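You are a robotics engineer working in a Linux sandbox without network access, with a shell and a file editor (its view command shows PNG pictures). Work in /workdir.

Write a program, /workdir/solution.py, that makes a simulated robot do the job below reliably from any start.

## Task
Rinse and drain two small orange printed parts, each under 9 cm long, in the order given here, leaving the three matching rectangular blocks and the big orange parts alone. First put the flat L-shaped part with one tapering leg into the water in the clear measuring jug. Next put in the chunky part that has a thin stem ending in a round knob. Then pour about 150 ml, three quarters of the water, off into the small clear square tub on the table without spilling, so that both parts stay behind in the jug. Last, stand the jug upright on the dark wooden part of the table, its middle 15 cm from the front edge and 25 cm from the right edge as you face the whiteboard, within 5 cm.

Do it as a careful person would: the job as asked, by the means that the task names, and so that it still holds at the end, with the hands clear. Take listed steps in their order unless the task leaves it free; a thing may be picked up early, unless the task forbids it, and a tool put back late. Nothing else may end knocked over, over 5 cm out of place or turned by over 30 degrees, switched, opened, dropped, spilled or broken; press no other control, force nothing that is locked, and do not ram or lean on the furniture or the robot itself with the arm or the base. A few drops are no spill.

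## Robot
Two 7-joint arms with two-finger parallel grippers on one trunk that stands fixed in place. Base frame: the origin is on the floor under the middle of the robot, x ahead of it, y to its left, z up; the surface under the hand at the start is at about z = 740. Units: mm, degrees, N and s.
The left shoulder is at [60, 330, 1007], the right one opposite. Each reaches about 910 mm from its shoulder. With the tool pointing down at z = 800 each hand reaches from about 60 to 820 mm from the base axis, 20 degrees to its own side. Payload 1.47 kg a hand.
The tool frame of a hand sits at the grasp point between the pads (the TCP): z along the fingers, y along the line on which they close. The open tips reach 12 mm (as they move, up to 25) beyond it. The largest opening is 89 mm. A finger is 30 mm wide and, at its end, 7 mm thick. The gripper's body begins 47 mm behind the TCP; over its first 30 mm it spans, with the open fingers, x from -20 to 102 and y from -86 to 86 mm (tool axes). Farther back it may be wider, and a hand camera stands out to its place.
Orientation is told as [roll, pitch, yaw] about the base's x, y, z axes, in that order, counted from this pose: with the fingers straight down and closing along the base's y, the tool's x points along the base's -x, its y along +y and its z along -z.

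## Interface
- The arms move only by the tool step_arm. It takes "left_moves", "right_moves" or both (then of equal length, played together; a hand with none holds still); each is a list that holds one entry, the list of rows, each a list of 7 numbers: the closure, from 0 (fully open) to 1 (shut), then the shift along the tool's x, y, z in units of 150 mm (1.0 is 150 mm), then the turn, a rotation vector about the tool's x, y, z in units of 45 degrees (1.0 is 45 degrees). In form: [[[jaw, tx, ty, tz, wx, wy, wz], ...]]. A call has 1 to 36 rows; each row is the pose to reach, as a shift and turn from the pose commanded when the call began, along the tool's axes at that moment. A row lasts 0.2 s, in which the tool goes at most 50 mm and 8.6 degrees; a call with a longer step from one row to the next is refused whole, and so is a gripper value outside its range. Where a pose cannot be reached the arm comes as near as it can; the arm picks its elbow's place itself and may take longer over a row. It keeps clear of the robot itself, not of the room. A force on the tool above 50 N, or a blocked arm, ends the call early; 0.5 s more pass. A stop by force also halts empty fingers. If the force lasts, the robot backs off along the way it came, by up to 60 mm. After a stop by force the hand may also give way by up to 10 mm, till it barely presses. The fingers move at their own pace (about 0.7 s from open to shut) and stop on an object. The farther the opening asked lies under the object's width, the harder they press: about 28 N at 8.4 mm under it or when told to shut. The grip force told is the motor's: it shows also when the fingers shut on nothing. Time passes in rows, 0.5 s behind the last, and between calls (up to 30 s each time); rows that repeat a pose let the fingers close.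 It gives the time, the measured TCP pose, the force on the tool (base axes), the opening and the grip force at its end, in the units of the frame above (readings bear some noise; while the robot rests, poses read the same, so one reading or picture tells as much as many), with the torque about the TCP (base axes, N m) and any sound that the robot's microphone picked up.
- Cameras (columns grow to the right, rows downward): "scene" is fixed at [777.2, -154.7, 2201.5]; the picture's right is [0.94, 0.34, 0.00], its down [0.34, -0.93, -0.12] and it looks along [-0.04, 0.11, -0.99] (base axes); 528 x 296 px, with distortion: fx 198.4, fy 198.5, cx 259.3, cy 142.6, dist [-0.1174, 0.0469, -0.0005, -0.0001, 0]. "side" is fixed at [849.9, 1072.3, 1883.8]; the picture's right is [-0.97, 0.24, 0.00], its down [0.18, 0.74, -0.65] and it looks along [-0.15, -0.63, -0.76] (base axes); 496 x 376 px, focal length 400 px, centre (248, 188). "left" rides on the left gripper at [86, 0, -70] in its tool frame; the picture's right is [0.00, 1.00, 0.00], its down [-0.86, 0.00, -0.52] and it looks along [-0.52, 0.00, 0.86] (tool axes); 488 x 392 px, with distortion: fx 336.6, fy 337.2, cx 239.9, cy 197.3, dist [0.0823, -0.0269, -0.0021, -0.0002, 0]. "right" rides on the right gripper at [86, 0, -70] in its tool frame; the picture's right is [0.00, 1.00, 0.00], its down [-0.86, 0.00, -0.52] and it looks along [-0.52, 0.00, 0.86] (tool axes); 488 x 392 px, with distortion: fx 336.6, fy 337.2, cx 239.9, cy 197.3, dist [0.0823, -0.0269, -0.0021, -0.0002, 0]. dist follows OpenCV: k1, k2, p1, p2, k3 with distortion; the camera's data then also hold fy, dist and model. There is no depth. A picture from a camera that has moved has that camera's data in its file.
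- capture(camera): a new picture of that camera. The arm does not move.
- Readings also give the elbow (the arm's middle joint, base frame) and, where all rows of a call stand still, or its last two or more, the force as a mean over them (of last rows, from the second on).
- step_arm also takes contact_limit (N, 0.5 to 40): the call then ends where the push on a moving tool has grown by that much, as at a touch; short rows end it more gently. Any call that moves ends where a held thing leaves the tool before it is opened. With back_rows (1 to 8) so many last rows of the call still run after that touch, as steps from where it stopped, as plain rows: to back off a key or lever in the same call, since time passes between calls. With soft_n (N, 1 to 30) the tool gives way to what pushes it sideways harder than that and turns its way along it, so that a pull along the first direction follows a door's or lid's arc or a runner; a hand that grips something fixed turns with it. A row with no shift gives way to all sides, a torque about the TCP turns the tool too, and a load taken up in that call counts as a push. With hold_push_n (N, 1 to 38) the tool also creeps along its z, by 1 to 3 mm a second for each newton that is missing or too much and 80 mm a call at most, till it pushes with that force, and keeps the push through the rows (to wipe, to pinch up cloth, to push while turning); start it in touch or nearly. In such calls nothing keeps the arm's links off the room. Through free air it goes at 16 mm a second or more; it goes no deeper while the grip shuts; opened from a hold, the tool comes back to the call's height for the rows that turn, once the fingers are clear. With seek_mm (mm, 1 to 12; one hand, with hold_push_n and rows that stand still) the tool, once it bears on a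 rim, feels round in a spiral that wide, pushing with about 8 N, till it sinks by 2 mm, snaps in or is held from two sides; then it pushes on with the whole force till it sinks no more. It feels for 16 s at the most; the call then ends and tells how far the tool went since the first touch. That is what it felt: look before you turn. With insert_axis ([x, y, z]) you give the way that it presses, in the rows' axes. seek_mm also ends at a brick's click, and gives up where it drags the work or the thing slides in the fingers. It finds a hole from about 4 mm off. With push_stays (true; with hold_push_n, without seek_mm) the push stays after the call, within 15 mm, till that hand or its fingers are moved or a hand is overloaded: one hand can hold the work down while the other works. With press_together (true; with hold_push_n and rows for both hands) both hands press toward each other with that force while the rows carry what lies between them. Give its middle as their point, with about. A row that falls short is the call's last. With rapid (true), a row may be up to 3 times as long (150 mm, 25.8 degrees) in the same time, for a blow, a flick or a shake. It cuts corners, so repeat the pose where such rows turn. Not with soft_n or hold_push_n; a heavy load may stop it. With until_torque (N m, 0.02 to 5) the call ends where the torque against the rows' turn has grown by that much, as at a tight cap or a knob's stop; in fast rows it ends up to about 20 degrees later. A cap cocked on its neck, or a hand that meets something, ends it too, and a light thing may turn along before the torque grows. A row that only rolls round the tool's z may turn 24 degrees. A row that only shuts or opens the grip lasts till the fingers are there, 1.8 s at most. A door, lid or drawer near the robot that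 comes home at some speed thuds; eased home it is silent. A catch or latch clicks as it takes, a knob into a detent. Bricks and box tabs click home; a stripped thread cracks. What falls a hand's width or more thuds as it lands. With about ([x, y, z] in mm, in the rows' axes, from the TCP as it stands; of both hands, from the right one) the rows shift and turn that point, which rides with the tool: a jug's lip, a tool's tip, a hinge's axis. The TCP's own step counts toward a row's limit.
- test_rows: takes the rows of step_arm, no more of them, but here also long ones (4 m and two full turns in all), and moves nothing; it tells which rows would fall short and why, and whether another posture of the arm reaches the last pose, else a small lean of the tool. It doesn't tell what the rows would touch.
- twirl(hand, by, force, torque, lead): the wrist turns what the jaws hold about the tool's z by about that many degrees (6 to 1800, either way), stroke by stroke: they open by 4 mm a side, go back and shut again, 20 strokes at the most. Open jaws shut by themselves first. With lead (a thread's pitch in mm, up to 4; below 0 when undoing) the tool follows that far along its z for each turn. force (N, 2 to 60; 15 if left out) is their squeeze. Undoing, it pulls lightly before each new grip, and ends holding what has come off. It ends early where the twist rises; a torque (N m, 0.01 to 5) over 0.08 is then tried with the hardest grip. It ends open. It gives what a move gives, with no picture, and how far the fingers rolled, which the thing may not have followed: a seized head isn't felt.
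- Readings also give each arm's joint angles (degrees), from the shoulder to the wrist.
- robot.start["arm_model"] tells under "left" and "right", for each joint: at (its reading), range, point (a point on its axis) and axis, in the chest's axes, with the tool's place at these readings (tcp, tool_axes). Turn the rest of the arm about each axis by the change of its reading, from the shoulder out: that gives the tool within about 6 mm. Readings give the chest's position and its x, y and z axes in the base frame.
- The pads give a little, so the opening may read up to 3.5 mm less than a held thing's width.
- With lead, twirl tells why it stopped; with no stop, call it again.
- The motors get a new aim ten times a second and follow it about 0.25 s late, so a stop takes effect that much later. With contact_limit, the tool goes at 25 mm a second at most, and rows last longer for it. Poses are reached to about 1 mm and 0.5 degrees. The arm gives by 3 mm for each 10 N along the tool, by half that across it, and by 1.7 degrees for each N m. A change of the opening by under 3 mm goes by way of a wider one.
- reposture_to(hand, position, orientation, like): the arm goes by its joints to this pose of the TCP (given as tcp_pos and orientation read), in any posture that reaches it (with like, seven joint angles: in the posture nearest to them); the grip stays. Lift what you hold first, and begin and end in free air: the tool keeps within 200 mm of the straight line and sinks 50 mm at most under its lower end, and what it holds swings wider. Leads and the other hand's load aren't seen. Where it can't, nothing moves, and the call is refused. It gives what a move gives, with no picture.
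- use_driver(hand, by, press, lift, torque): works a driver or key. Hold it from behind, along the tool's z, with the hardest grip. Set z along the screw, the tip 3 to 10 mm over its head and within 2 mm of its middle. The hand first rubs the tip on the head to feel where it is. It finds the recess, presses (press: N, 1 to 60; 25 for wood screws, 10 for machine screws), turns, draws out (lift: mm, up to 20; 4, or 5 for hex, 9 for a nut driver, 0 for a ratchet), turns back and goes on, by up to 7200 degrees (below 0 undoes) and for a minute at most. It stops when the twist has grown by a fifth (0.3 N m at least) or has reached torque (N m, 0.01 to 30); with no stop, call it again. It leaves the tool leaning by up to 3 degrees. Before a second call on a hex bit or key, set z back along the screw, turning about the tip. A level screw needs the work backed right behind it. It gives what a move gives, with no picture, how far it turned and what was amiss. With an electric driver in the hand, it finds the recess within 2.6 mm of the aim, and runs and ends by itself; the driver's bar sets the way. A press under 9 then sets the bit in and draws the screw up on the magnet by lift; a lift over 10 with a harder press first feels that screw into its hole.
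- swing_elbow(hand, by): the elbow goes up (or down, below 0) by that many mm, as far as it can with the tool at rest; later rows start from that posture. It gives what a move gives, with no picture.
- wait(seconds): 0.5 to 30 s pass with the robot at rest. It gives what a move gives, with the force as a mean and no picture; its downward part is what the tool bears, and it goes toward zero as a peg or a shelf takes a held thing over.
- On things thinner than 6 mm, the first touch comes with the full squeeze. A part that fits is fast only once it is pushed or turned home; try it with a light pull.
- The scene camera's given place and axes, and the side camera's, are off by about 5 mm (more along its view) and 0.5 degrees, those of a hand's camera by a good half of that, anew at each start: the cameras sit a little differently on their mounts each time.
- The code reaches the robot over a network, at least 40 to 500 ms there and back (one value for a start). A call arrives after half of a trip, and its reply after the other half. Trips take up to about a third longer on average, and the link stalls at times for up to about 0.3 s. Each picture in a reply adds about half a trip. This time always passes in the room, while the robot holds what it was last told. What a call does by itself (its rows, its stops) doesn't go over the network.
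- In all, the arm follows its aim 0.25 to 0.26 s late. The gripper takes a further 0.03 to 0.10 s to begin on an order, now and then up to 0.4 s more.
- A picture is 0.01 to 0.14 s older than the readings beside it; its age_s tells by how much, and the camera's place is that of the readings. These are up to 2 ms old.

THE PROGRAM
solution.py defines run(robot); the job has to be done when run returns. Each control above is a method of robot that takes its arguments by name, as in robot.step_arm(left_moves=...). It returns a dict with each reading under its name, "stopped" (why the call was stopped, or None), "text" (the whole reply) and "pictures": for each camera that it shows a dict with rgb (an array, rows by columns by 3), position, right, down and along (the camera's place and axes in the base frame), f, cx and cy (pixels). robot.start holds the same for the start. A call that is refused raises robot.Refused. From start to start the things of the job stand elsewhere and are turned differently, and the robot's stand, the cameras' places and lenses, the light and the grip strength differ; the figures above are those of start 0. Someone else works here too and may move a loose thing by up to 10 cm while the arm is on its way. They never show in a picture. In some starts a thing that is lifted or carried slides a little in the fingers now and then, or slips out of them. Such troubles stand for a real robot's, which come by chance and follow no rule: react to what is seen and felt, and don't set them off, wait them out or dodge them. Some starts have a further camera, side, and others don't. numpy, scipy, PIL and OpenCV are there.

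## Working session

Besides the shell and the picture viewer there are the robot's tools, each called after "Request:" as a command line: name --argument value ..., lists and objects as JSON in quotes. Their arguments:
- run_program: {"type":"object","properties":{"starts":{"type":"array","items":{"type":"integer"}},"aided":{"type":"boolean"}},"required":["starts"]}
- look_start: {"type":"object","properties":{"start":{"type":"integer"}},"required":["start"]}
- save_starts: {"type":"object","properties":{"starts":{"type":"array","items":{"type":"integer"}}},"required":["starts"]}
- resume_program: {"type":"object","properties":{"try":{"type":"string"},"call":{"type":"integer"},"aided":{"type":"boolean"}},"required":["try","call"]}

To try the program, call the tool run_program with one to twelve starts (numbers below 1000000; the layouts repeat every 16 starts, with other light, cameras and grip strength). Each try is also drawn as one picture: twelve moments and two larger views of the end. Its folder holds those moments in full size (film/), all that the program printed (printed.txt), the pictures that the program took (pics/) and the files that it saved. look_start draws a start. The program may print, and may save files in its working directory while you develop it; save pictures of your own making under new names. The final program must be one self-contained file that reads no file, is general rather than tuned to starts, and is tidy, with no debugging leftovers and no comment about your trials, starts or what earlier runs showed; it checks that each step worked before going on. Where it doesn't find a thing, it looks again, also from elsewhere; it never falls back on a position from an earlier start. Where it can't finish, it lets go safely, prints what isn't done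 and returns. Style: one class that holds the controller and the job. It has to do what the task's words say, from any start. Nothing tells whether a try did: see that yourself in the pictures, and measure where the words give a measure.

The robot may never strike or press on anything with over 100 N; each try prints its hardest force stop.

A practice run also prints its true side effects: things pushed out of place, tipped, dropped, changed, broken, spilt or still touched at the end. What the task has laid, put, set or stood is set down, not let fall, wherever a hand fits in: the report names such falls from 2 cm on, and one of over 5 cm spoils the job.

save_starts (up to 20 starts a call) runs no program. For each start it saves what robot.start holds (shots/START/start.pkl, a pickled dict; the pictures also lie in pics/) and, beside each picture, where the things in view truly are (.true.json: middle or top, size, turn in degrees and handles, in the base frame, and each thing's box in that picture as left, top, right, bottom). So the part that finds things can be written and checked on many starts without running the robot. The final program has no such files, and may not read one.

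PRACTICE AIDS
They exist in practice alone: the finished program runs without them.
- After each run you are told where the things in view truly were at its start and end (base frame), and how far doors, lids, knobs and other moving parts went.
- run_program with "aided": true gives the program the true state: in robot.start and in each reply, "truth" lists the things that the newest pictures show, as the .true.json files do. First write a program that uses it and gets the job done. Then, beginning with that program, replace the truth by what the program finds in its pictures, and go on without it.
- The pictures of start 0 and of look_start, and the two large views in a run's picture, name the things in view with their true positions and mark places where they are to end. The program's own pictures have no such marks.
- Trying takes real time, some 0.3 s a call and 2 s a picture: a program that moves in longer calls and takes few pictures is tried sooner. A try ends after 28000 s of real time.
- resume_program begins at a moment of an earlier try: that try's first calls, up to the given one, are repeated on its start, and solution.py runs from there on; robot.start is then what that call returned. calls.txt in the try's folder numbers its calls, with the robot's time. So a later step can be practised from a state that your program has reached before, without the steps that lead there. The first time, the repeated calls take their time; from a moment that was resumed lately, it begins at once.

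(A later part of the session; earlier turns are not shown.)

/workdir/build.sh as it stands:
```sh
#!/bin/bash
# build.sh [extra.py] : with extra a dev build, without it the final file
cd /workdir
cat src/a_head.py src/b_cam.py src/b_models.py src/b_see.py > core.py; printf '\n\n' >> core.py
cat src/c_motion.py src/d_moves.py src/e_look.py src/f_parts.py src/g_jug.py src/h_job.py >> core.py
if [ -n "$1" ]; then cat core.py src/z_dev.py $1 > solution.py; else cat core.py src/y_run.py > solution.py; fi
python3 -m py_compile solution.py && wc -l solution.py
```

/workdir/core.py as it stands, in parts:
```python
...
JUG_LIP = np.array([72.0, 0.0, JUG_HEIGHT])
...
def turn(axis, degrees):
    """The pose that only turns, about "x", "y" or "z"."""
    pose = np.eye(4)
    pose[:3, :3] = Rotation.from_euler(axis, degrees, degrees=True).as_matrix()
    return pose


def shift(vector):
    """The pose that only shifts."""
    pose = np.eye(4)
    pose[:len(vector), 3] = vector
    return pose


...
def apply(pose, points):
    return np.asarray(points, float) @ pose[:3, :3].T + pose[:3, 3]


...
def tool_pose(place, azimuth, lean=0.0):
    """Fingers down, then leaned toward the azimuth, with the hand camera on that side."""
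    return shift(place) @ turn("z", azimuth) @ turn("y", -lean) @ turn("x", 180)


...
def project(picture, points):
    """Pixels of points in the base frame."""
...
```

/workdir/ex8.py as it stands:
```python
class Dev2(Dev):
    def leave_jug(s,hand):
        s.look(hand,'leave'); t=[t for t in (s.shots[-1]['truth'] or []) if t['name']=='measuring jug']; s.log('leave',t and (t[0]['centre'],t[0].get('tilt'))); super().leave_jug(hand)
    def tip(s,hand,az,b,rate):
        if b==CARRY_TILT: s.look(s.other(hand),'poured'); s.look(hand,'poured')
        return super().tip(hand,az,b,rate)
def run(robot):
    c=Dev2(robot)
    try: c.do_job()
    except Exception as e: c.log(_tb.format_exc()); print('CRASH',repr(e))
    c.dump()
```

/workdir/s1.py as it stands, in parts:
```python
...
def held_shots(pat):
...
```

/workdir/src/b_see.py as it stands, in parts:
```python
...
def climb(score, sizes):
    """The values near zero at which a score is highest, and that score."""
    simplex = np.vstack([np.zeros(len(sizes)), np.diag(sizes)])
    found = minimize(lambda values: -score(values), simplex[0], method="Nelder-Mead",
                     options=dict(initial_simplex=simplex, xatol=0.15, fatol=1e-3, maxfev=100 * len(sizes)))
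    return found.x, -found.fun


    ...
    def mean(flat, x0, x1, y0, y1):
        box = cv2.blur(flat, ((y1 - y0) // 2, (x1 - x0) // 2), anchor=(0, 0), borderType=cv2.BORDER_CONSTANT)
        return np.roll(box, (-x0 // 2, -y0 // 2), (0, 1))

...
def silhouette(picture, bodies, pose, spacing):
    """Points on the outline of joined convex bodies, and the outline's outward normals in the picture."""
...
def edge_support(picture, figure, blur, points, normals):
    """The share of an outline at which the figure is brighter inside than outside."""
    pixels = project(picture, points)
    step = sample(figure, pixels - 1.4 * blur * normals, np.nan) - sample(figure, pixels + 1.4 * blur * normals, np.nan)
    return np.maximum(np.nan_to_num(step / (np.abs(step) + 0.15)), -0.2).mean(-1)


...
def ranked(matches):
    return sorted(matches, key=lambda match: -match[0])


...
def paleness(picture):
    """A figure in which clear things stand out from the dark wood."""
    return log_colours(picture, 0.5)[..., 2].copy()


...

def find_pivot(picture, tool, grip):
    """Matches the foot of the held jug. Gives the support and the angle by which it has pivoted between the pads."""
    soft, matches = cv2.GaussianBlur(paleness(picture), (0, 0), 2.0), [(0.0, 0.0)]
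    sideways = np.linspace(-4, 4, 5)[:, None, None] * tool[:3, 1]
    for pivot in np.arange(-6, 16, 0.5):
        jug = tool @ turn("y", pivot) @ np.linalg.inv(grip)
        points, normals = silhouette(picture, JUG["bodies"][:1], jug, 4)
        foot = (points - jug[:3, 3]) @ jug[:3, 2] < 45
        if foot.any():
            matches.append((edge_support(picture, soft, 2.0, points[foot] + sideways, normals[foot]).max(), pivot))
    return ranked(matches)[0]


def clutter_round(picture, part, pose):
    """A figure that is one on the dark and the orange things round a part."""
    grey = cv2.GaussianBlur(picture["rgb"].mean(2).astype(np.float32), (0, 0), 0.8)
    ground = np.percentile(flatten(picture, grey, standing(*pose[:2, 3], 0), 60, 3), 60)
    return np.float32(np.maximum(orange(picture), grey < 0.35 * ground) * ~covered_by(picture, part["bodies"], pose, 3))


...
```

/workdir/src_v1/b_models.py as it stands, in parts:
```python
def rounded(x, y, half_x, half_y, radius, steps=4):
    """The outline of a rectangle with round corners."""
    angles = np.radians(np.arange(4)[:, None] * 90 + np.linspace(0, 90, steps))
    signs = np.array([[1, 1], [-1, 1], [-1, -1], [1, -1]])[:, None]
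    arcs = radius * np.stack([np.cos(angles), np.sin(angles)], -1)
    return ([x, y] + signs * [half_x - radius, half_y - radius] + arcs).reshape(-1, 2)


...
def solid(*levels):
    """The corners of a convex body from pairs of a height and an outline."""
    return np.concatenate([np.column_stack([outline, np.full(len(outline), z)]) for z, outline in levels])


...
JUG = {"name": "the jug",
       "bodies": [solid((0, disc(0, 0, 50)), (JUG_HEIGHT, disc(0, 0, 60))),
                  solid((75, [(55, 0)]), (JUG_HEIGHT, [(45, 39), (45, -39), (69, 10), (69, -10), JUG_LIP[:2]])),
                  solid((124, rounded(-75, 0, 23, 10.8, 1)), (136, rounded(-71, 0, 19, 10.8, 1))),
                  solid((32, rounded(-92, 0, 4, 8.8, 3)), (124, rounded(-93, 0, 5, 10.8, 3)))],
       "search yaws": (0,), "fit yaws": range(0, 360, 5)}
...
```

View /workdir/v/s.png

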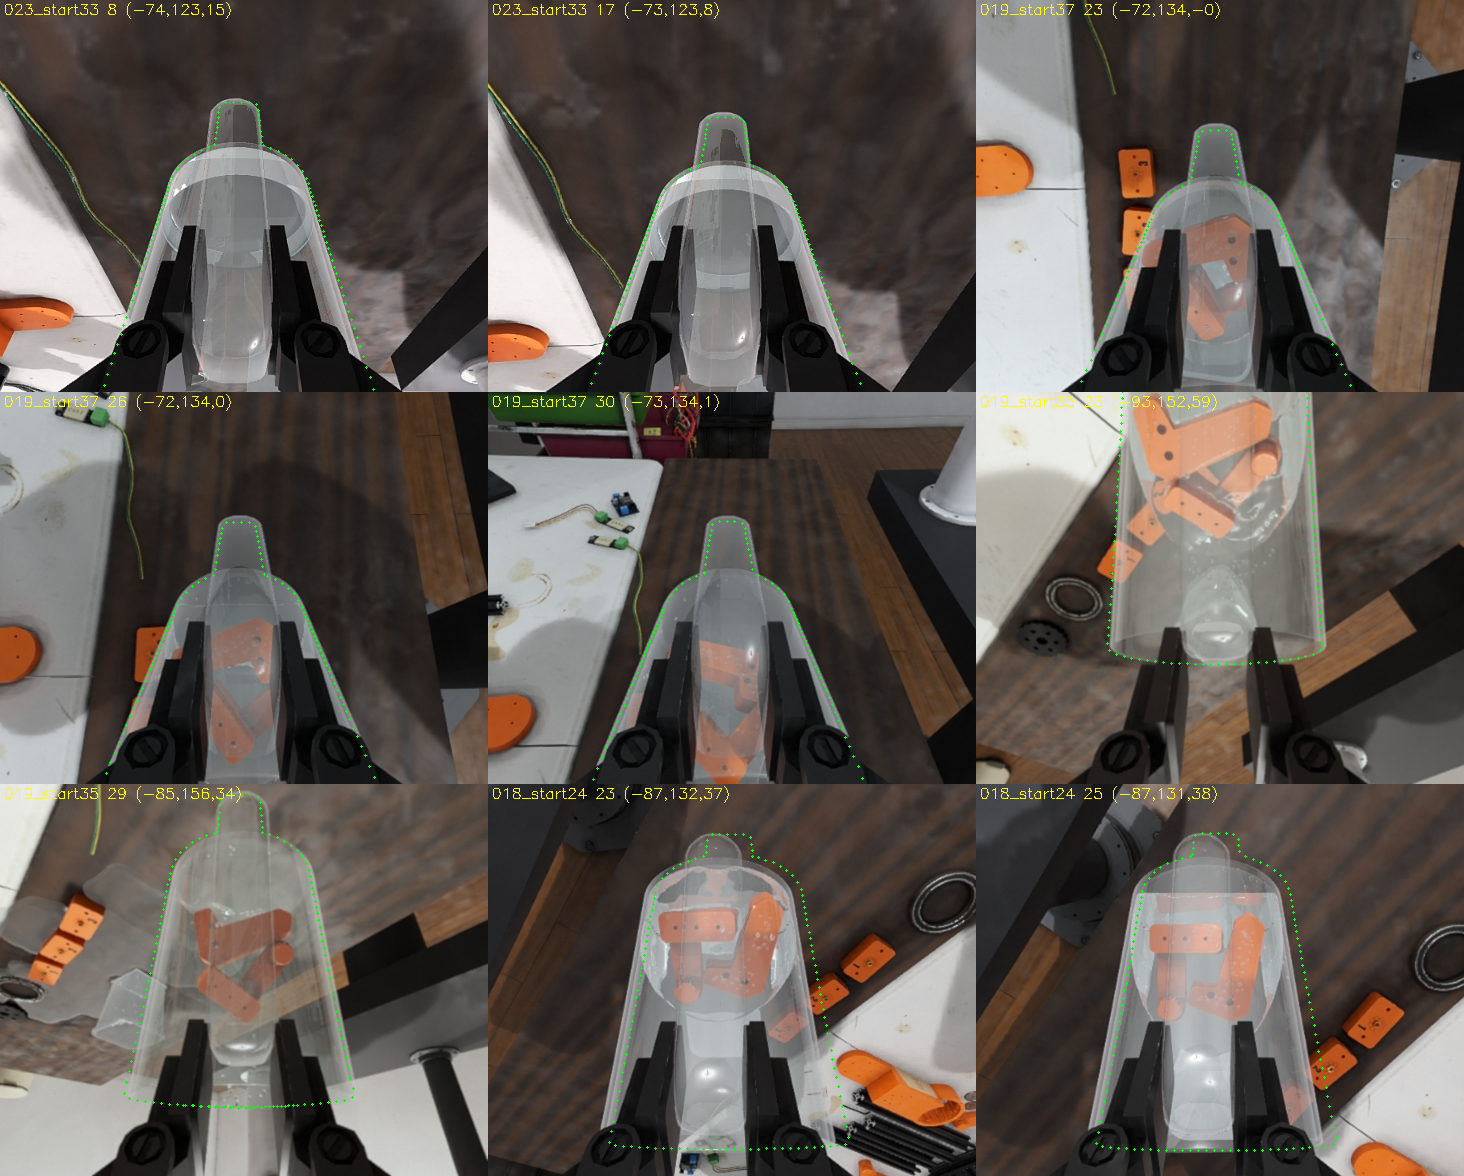

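```bash
cd /workdir && cp -r src src_v2 && python3 - <<'E'
import re
s=open('src/b_see.py').read()
a=s.index('def find_pivot'); b=s.index('def clutter_round')
s=s[:a]+'''def find_held_jug(picture, tool, grip):
    """Matches the held jug, which may have slid and pivoted between the pads. Gives the support and its pose."""
    def pose(values):
        return tool @ shift(values[:3]) @ turn("y", values[3]) @ np.linalg.inv(grip)

    def support(values, blur):
        points, normals = silhouette(picture, JUG["bodies"], pose(values), 2 * blur)
        shown = project(picture, points)[:, 1] < 0.8 * len(picture["rgb"])
        return edge_support(picture, figures[blur], blur, points[shown], normals[shown]) if shown.any() else 0.0

    figures = {blur: cv2.GaussianBlur(paleness(picture), (0, 0), blur) for blur in (5.0, 2.0)}
    guesses = np.array(list(itertools.product((-8, 0, 8), (0,), (0, 10, 20), range(-12, 46, 3))), float)
    fits = []
    for _, values in ranked((support(guess, 5.0), guess) for guess in guesses)[:3]:
        for blur in figures:
            change, best = climb(lambda change: support(values + change, blur), blur * np.array([0.8, 0.5, 0.8, 0.5]))
            values = values + change
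        fits.append((best, pose(values)))
    return ranked(fits)[0]


'''+s[b:]
open('src/b_see.py','w').write(s)
s=open('src/b_models.py').read()
s=s.replace("solid((32, rounded(-92, 0, 4, 8.8, 3)), (124, rounded(-93, 0, 5, 10.8, 3)))","solid((30, rounded(-93, 0, 5, 10.6, 3)), (124, rounded(-93, 0, 5, 10.8, 3)))")
open('src/b_models.py','w').write(s)
E
./build.sh ex8.py && cat > s4.py <<'E'
import sys,time
from s1 import *
def desc(g): return np.array([g[0,3],g[2,3],np.degrees(np.arctan2(g[0,2],-g[2,2]))])
rows=[]; t0=time.time(); nominal=None
for pat in sys.argv[1:]:
  for f,i,s,tool,j in held_shots(pat):
    if f.endswith('019_start35') and i>45: continue
    g=desc(np.linalg.inv(j)@tool)
    if '/01' in f:
        if s['tag']=='take_jug': nominal=tool_pose((g[0],0,g[1]),180,-g[2])
    else:
        if s['tag']!='take_jug' or g[2]>61: continue
        nominal=tool_pose((-72,0,124),180,-8 if g[2]<50 else -15)
    sup,p=find_held_jug(s,tool,nominal); e=desc(np.linalg.inv(p)@tool)-g
    lip=j[:3,:3].T@(apply(p,JUG_LIP)-apply(j,JUG_LIP)); rows.append((sup,*e,*lip))
    if sup<0.5 or abs(e[2])>2.5 or np.abs(e[:2]).max()>5 or g[2]>33: print(f[5:],i,s['tag'],g.round(),'sup %.2f'%sup,'err',e.round(1),'lip',lip.round())
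r=np.array(rows); np.set_printoptions(precision=2,suppress=True); print(len(r),'mean',r.mean(0),'sd',r.std(0),'min sup',r[:,0].min(),'%.1fs each'%((time.time()-t0)/len(r)))
E
python3 s4.py 'runs/01[89]_*'
```

```text
1217 solution.py
018_start24 23 check_grip [-87. 132.  37.] sup 0.74 err [-1.3 -6.1  1.9] lip [ 2. -7.  1.]
018_start24 25 check_grip [-87. 131.  38.] sup 0.80 err [-2.4 -4.7  1.6] lip [ 3. -6.  0.]
018_start24 28 poured [-87. 131.  37.] sup 0.75 err [-1.1 -9.1  3.1] lip [ 2. -6.  0.]
018_start24 29 check_grip [-91. 132.  48.] sup 0.75 err [-0.3 -8.7  1.3] lip [ 1. -6.  5.]
018_start24 30 leave [-90. 132.  47.] sup 0.72 err [  0.5 -12.6   3.2] lip [ 1. -7.  3.]
018_start25 22 take_jug [-72. 135.  -0.] sup 0.86 err [ -1.6 -18.1   3.9] lip [3. 1. 8.]
018_start25 23 check_grip [-72. 135.  -0.] sup 0.82 err [  0.9 -18.9   3.2] lip [ 1.  2. 11.]
018_start25 26 check_grip [-72. 134.   0.] sup 0.87 err [  1.4 -18.6   2.7] lip [-0.  1. 12.]
018_start25 31 poured [-73. 134.   0.] sup 0.87 err [  2.5 -18.1   2. ] lip [-2.  1. 13.]
018_start25 32 check_grip [-71. 142.  -1.] sup 0.81 err [ 3.1 -6.8 -0.6] lip [-3.  1.  8.]
018_start25 33 leave [-73. 141.   1.] sup 0.86 err [  1.  -19.2   2.9] lip [ 0.  1. 12.]
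018_start26 22 take_jug [-72. 134.  -0.] sup 0.86 err [ -0.3 -15.7   3.5] lip [ 2. -1.  7.]
018_start26 26 check_grip [-71. 134.   1.] sup 0.85 err [ -0.  -16.    3.3] lip [ 1. -1.  8.]
018_start26 31 poured [-72. 134.   1.] sup 0.84 err [  0.2 -16.6   3.7] lip [ 1. -1.  7.]
018_start26 32 check_grip [-71. 134.   1.] sup 0.75 err [ 3.9 10.2 -2.6] lip [-4.  0. -4.]
018_start26 33 leave [-72. 134.   1.] sup 0.85 err [ -0.6 -15.    3.9] lip [2. 1. 5.]
018_start27 63 check_grip [-76. 131.  15.] sup 0.71 err [ 0.2 -5.8  1.8] lip [0. 3. 1.]
018_start27 66 check_grip [-75. 132.  15.] sup 0.84 err [-1.1 -8.5  3.1] lip [2. 3. 0.]
018_start27 70 poured [-75. 132.  15.] sup 0.84 err [-0.7 -9.6  2.9] lip [2. 3. 2.]
018_start27 72 leave [-75. 131.  15.] sup 0.81 err [ 0.6 -7.9  2.5] lip [0. 3. 1.]
018_start28 22 take_jug [-79. 130.  25.] sup 0.77 err [-0.4 -8.6  1.3] lip [ 1. -2.  5.]
018_start28 23 check_grip [-79. 129.  26.] sup 0.83 err [-1.2 -7.9  1.7] lip [ 2. -1.  3.]
018_start28 25 check_grip [-79. 130.  25.] sup 0.66 err [-1.4 -7.6  1.7] lip [ 2. -2.  3.]
018_start28 28 poured [-84. 134.  24.] sup 0.48 err [-4.1 -9.1  3. ] lip [ 5. -2.  1.]
018_start28 29 check_grip [-84. 135.  24.] sup 0.74 err [-0.5 -9.2  1.6] lip [ 1. -2.  5.]
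018_start28 30 leave [-82. 137.  22.] sup 0.70 err [ -1.5 -12.8   3.2] lip [ 2. -3.  4.]
018_start31 22 take_jug [-78. 132.  25.] sup 0.72 err [ 0.9 -8.6  0.5] lip [-1. -2.  7.]
018_start31 23 check_grip [-79. 131.  25.] sup 0.76 err [-1.2 -8.9  1.9] lip [ 2. -2.  4.]
018_start31 25 check_grip [-79. 131.  26.] sup 0.81 err [-2.3 -7.6  2.4] lip [ 3. -3.  1.]
018_start31 29 check_grip [-79. 132.  25.] sup 0.71 err [ 0.2 -6.5  0.9] lip [ 0. -3.  4.]
018_start31 30 leave [-79. 131.  25.] sup 0.69 err [ 0.9 -7.5  0.8] lip [-1. -3.  5.]
019_start29 22 take_jug [-79. 130.  25.] sup 0.84 err [-6.3 -8.3  1.9] lip [7. 2. 3.]
019_start29 23 check_grip [-79. 129.  25.] sup 0.81 err [-5.3 -6.7  1.2] lip [6. 2. 3.]
019_start29 25 check_grip [-79. 130.  25.] sup 0.77 err [-6.5 -6.9  2. ] lip [7. 2. 2.]
019_start29 28 poured [-82. 132.  24.] sup 0.78 err [-7.8 -7.9  2.2] lip [9. 2. 2.]
019_start29 29 check_grip [-82. 132.  28.] sup 0.84 err [-5.9 -8.   1.5] lip [6. 1. 4.]
019_start29 30 leave [-81. 135.  30.] sup 0.84 err [-7.  -5.8  1.7] lip [7. 1. 1.]
019_start30 22 take_jug [-79. 132.  25.] sup 0.85 err [  1.2 -11.1   1.1] lip [-1. -0.  8.]
019_start30 23 check_grip [-79. 131.  25.] sup 0.82 err [  2.1 -11.    0.7] lip [-2. -1.  9.]
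019_start30 25 check_grip [-79. 131.  25.] sup 0.75 err [ 1.7 -9.   0.4] lip [-1. -2.  8.]
019_start30 28 poured [-78. 131.  25.] sup 0.76 err [ -0.2 -10.6   2.1] lip [ 1. -1.  5.]
019_start30 29 check_grip [-79. 131.  25.] sup 0.84 err [  2.9 -11.2   0.4] lip [-3. -1. 10.]
019_start30 30 leave [-79. 131.  25.] sup 0.84 err [  1.9 -10.7   0.9] lip [-2. -2.  8.]
019_start32 25 check_grip [-77. 132.  17.] sup 0.84 err [-2.6 -5.1  2.6] lip [ 3.  5. -2.]
019_start32 28 poured [-77. 133.  16.] sup 0.85 err [-1.  -6.7  2.4] lip [2. 4. 0.]
019_start32 29 check_grip [-78. 134.  23.] sup 0.64 err [ 1.9 -5.7  0.8] lip [-2.  4.  4.]
019_start33 35 take_jug [-78. 131.  25.] sup 0.72 err [-3.  -5.5  2.5] lip [ 4. -2. -1.]
019_start33 36 check_grip [-79. 131.  25.] sup 0.81 err [ 2.1 -6.7  1.6] lip [-2. -2.  2.]
019_start33 38 check_grip [-79. 131.  26.] sup 0.75 err [ 1.5 -6.5  1.6] lip [-1. -2.  2.]
019_start33 41 poured [-79. 131.  26.] sup 0.73 err [ 0.9 -6.6  1.6] lip [-0. -2.  2.]
019_start33 42 check_grip [-80. 132.  30.] sup 0.84 err [ 2.4 -6.3  1.3] lip [-2. -3.  3.]
019_start33 43 leave [-80. 131.  30.] sup 0.84 err [ 2.5 -6.2  0.9] lip [-2. -3.  4.]
019_start34 22 take_jug [-79. 130.  25.] sup 0.72 err [ 5.3 -8.9  0.3] lip [-5.  1.  8.]
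019_start34 23 check_grip [-79. 130.  26.] sup 0.81 err [ 2.4 -7.8  1.5] lip [-2.  2.  4.]
019_start34 25 check_grip [-79. 130.  25.] sup 0.83 err [-0.1 -6.8  2.3] lip [1. 2. 1.]
019_start34 28 poured [-79. 130.  26.] sup 0.56 err [-0.2 -6.2  2.2] lip [1. 2. 0.]
019_start34 29 check_grip [-78. 132.  24.] sup 0.67 err [  0.8 -10.1   3.3] lip [0. 2. 2.]
019_start34 30 leave [-77. 132.  24.] sup 0.68 err [  2.5 -10.2   2.1] lip [-2.  2.  5.]
019_start35 22 take_jug [-78. 131.  25.] sup 0.70 err [ 1.3 -8.1  1.3] lip [-1. -0.  5.]
019_start35 23 check_grip [-93. 152.  59.] sup 0.47 err [  7.7 -30.4   1.5] lip [-7.  1. 26.]
019_start35 25 check_grip [-88. 155.  44.] sup 0.41 err [  1.4 -23.2   5.6] lip [-1.  1.  8.]
019_start35 28 poured [-82. 156.  30.] sup 0.40 err [ 0.8 -2.3  2.2] lip [-1.  1. -4.]
019_start35 29 check_grip [-85. 156.  34.] sup 0.59 err [ 0.9 -8.2  1.7] lip [-1.  2.  3.]
019_start35 30 leave [-81. 156.  26.] sup 0.61 err [  0.8 -10.1   2.3] lip [-1.  1.  4.]
019_start35 37 take_jug [-78. 130.  25.] sup 0.57 err [ 0.  -7.9  2.2] lip [1. 1. 2.]
019_start35 38 check_grip [-79. 130.  25.] sup 0.67 err [ 1.1 -8.8  2.7] lip [-0.  1.  2.]
019_start35 40 check_grip [-79. 129.  25.] sup 0.68 err [ 1.8 -6.9  0.9] lip [-1.  1.  5.]
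019_start35 43 poured [-79. 130.  25.] sup 0.38 err [-1.   2.8  2.2] lip [ 1.  1. -9.]
019_start35 44 check_grip [-81. 130.  29.] sup 0.54 err [ 3.  -7.6  1.3] lip [-2.  1.  4.]
019_start35 45 leave [-80. 130.  28.] sup 0.55 err [ 2.1 -8.1  2.1] lip [-1.  0.  3.]
019_start36 24 take_jug [-79. 131.  25.] sup 0.73 err [  2.7 -10.6   0.7] lip [-2. -1.  9.]
019_start36 25 check_grip [-79. 130.  25.] sup 0.77 err [-0.2 -7.3  1.6] lip [1. 0. 3.]
019_start36 30 poured [-81. 132.  23.] sup 0.76 err [ -2.4 -10.    3.1] lip [ 3. -0.  2.]
019_start36 31 check_grip [-84. 135.  26.] sup 0.82 err [ 0.1 -6.9  1.5] lip [ 0. -1.  3.]
019_start36 32 leave [-81. 138.  28.] sup 0.82 err [ 0.1 -7.3  1.5] lip [ 0. -0.  3.]
019_start37 22 take_jug [-73. 134.  -1.] sup 0.87 err [  2.8 -15.1   2.8] lip [-2. -0.  8.]
019_start37 23 check_grip [-72. 134.  -0.] sup 0.81 err [  1.6 -12.8   2.9] lip [-1.  0.  6.]
019_start37 26 check_grip [-72. 134.   0.] sup 0.86 err [  2.4 -15.5   3. ] lip [-1.  0.  8.]
019_start37 30 poured [-73. 134.   1.] sup 0.86 err [  2.  -15.6   2.9] lip [-1. -0.  8.]
019_start37 32 leave [-72. 134.   0.] sup 0.85 err [  0.5 -16.2   3.3] lip [ 1. -0.  8.]
90 mean [ 0.74  0.09 -8.63  1.81  0.5  -0.04  3.85] sd [0.11 2.54 5.81 1.28 2.66 2.5  4.5 ] min sup 0.37609297037124634 3.6s each
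```

```bash
cd /workdir && python3 s4.py 'runs/02[0-3]_*'
```

```text
020_start33 11 take_jug [-84. 124.  45.] sup 0.55 err [-2.4 -7.6  2.4] lip [ 4. -1.  1.]
020_start33 14 take_jug [-88. 115.  45.] sup 0.57 err [-2.2 -6.4  2.1] lip [ 3. -1.  0.]
020_start33 17 take_jug [-86. 122.  60.] sup 0.36 err [ 9.9 -1.7 -4.8] lip [-12.  -1.  14.]
020_start33 23 take_jug [-80. 109.  -0.] sup 0.64 err [ -1.5 -10.    5.4] lip [ 5. -2. -5.]
020_start35 2 take_jug [-78. 130.  25.] sup 0.68 err [ 2.  -8.2  1.1] lip [-2.  1.  5.]
020_start35 5 take_jug [-81. 120.  25.] sup 0.68 err [ 2.6 -7.2  1. ] lip [-2. -0.  4.]
020_start35 8 take_jug [-86. 111.  25.] sup 0.68 err [ 2.6 -6.5  0.5] lip [-2. -1.  5.]
020_start35 11 take_jug [-83. 125.  45.] sup 0.54 err [ -1.4 -14.4   5.3] lip [ 4. -1. -0.]
020_start35 14 take_jug [-88. 114.  45.] sup 0.56 err [ 3.2 -8.9  1.3] lip [-2.  1.  5.]
020_start35 17 take_jug [-87. 123.  60.] sup 0.31 err [12.5 -5.3 -3.8] lip [-15.   1.  15.]
020_start35 20 take_jug [-81. 120.   0.] sup 0.69 err [  4.5 -20.8   2.6] lip [-3.  1. 14.]
020_start35 23 take_jug [-79. 109.   0.] sup 0.57 err [11.3  8.2 -6.2] lip [-15.  -0.   7.]
020_start35 26 take_jug [-81. 115.  15.] sup 0.71 err [  4.8 -10.9   0.2] lip [-5. -0. 10.]
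020_start35 29 take_jug [-73. 132.   0.] sup 0.76 err [  1.1 -15.3   2.3] lip [-0.  1. 10.]
021_start33 5 take_jug [-71. 133.  -0.] sup 0.85 err [-0.3 -7.2  1.6] lip [ 1. -2.  3.]
021_start33 8 take_jug [-73. 128.   0.] sup 0.85 err [ 0.3 -9.8  2.2] lip [ 1. -2.  4.]
021_start33 11 take_jug [-72. 122.  -0.] sup 0.85 err [ -0.3 -10.    2.5] lip [ 2. -1.  4.]
021_start33 14 take_jug [-77. 133.  -0.] sup 0.85 err [  0.9 -10.7   2.1] lip [-0. -1.  5.]
021_start33 17 take_jug [-75. 131.  10.] sup 0.82 err [-1.2 -6.   2. ] lip [ 2. -2.  1.]
021_start34 2 take_jug [-79. 132.  25.] sup 0.75 err [ 3.7 -8.6  1.1] lip [-3.  1.  6.]
021_start34 5 take_jug [-71. 134.  -0.] sup 0.86 err [ 2.4 -9.5  0.4] lip [-2.  2.  8.]
021_start34 8 take_jug [-72. 128.   0.] sup 0.86 err [  1.2 -14.4   2.4] lip [-0.  1.  8.]
021_start34 11 take_jug [-72. 123.  -0.] sup 0.86 err [  0.5 -14.2   3. ] lip [1. 2. 7.]
021_start34 14 take_jug [-77. 133.  -0.] sup 0.86 err [  0.8 -15.2   2.7] lip [0. 2. 8.]
021_start34 17 take_jug [-74. 132.  10.] sup 0.83 err [-0.5 -7.   2.2] lip [1. 2. 1.]
022_start33 2 take_jug [-78. 124.  25.] sup 0.72 err [-3.1 -2.7  2.6] lip [ 4. -1. -4.]
022_start33 11 take_jug [-75. 124.  15.] sup 0.79 err [ 0.4 -7.1  2.1] lip [ 1. -2.  2.]
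022_start33 14 take_jug [-75. 116.  15.] sup 0.78 err [-3.1 -2.4  2.9] lip [ 5. -1. -5.]
022_start33 17 take_jug [-72. 124.   8.] sup 0.84 err [-0.7 -7.3  2. ] lip [ 2. -2.  2.]
022_start33 20 take_jug [-81. 123.  35.] sup 0.60 err [-1.4 -1.5  0.8] lip [ 2. -2. -1.]
022_start33 23 take_jug [-85. 128.  60.] sup 0.24 err [11.6 -0.6 -6.1] lip [-14.  -1.  16.]
022_start33 26 take_jug [-85. 121.  60.] sup 0.29 err [ 8.  -0.6 -4.9] lip [-11.  -2.  13.]
022_start34 2 take_jug [-78. 125.  25.] sup 0.76 err [ 2.5 -6.3  1.1] lip [-2.  2.  3.]
022_start34 5 take_jug [-78. 117.  25.] sup 0.74 err [ 0.9 -5.6  1.9] lip [0. 2. 1.]
022_start34 8 take_jug [-75. 132.  15.] sup 0.82 err [  2.2 -10.4   1.7] lip [-2.  1.  6.]
022_start34 11 take_jug [-75. 124.  15.] sup 0.81 err [ 0.1 -8.7  2.7] lip [1. 1. 2.]
022_start34 14 take_jug [-75. 118.  15.] sup 0.81 err [ 4.2 -8.   0.4] lip [-4.  2.  7.]
022_start34 17 take_jug [-73. 123.   8.] sup 0.85 err [  1.7 -11.1   2.8] lip [-0.  2.  4.]
022_start34 20 take_jug [-81. 122.  35.] sup 0.62 err [ 4.  -5.7  0.8] lip [-4.  1.  4.]
022_start34 23 take_jug [-85. 128.  60.] sup 0.22 err [ 24.4   2.5 -10.1] lip [-29.   0.  21.]
022_start34 26 take_jug [-85. 120.  60.] sup 0.33 err [10.  -3.1 -3.4] lip [-12.   2.  12.]
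023_start33 8 take_jug [-74. 123.  15.] sup 0.82 err [-3.2 -3.8  2.8] lip [ 4. -2. -3.]
023_start33 11 take_jug [-74. 127.  15.] sup 0.81 err [-4.1 -3.9  3.2] lip [ 5. -1. -5.]
023_start33 14 take_jug [-73. 125.  11.] sup 0.84 err [-1.  -7.5  2.2] lip [ 2. -1.  2.]
023_start33 17 take_jug [-73. 123.   8.] sup 0.84 err [ 0.9 -7.6  1.6] lip [-0. -2.  4.]
023_start33 20 take_jug [-73. 130.   8.] sup 0.84 err [-0.5 -5.8  1.9] lip [ 1. -1.  1.]
023_start33 23 take_jug [-71. 118.   8.] sup 0.84 err [-1.2 -7.   2.4] lip [ 3. -1.  1.]
023_start33 26 take_jug [-71. 123.   4.] sup 0.85 err [-0.6 -7.3  2.5] lip [ 2. -1.  1.]
023_start34 2 take_jug [-78. 125.  25.] sup 0.69 err [ 3.2 -7.8  1.1] lip [-3.  2.  5.]
023_start34 5 take_jug [-77. 125.  20.] sup 0.72 err [ 2.3 -8.5  1.7] lip [-2.  3.  4.]
023_start34 8 take_jug [-74. 123.  15.] sup 0.77 err [ 2.3 -9.2  1.6] lip [-1.  1.  5.]
023_start34 11 take_jug [-75. 127.  15.] sup 0.77 err [  2.9 -10.8   1.5] lip [-2.  2.  7.]
023_start34 14 take_jug [-73. 124.  11.] sup 0.78 err [  2.3 -11.7   1.7] lip [-1.  2.  7.]
023_start34 17 take_jug [-73. 124.   8.] sup 0.79 err [  2.7 -12.3   1.8] lip [-2.  1.  8.]
023_start34 20 take_jug [-72. 130.   8.] sup 0.79 err [  1.7 -12.    1.9] lip [-1.  2.  7.]
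023_start34 23 take_jug [-72. 117.   8.] sup 0.79 err [  1.7 -10.2   2.2] lip [-0.  2.  5.]
023_start34 26 take_jug [-71. 124.   4.] sup 0.80 err [  1.9 -13.2   2.2] lip [-1.  2.  8.]
68 mean [ 0.72  1.81 -7.02  1.07 -1.34 -0.1   4.16] sd [0.16 4.45 4.66 2.55 5.58 1.42 5.15] min sup 0.22438937425613403 3.9s each
```

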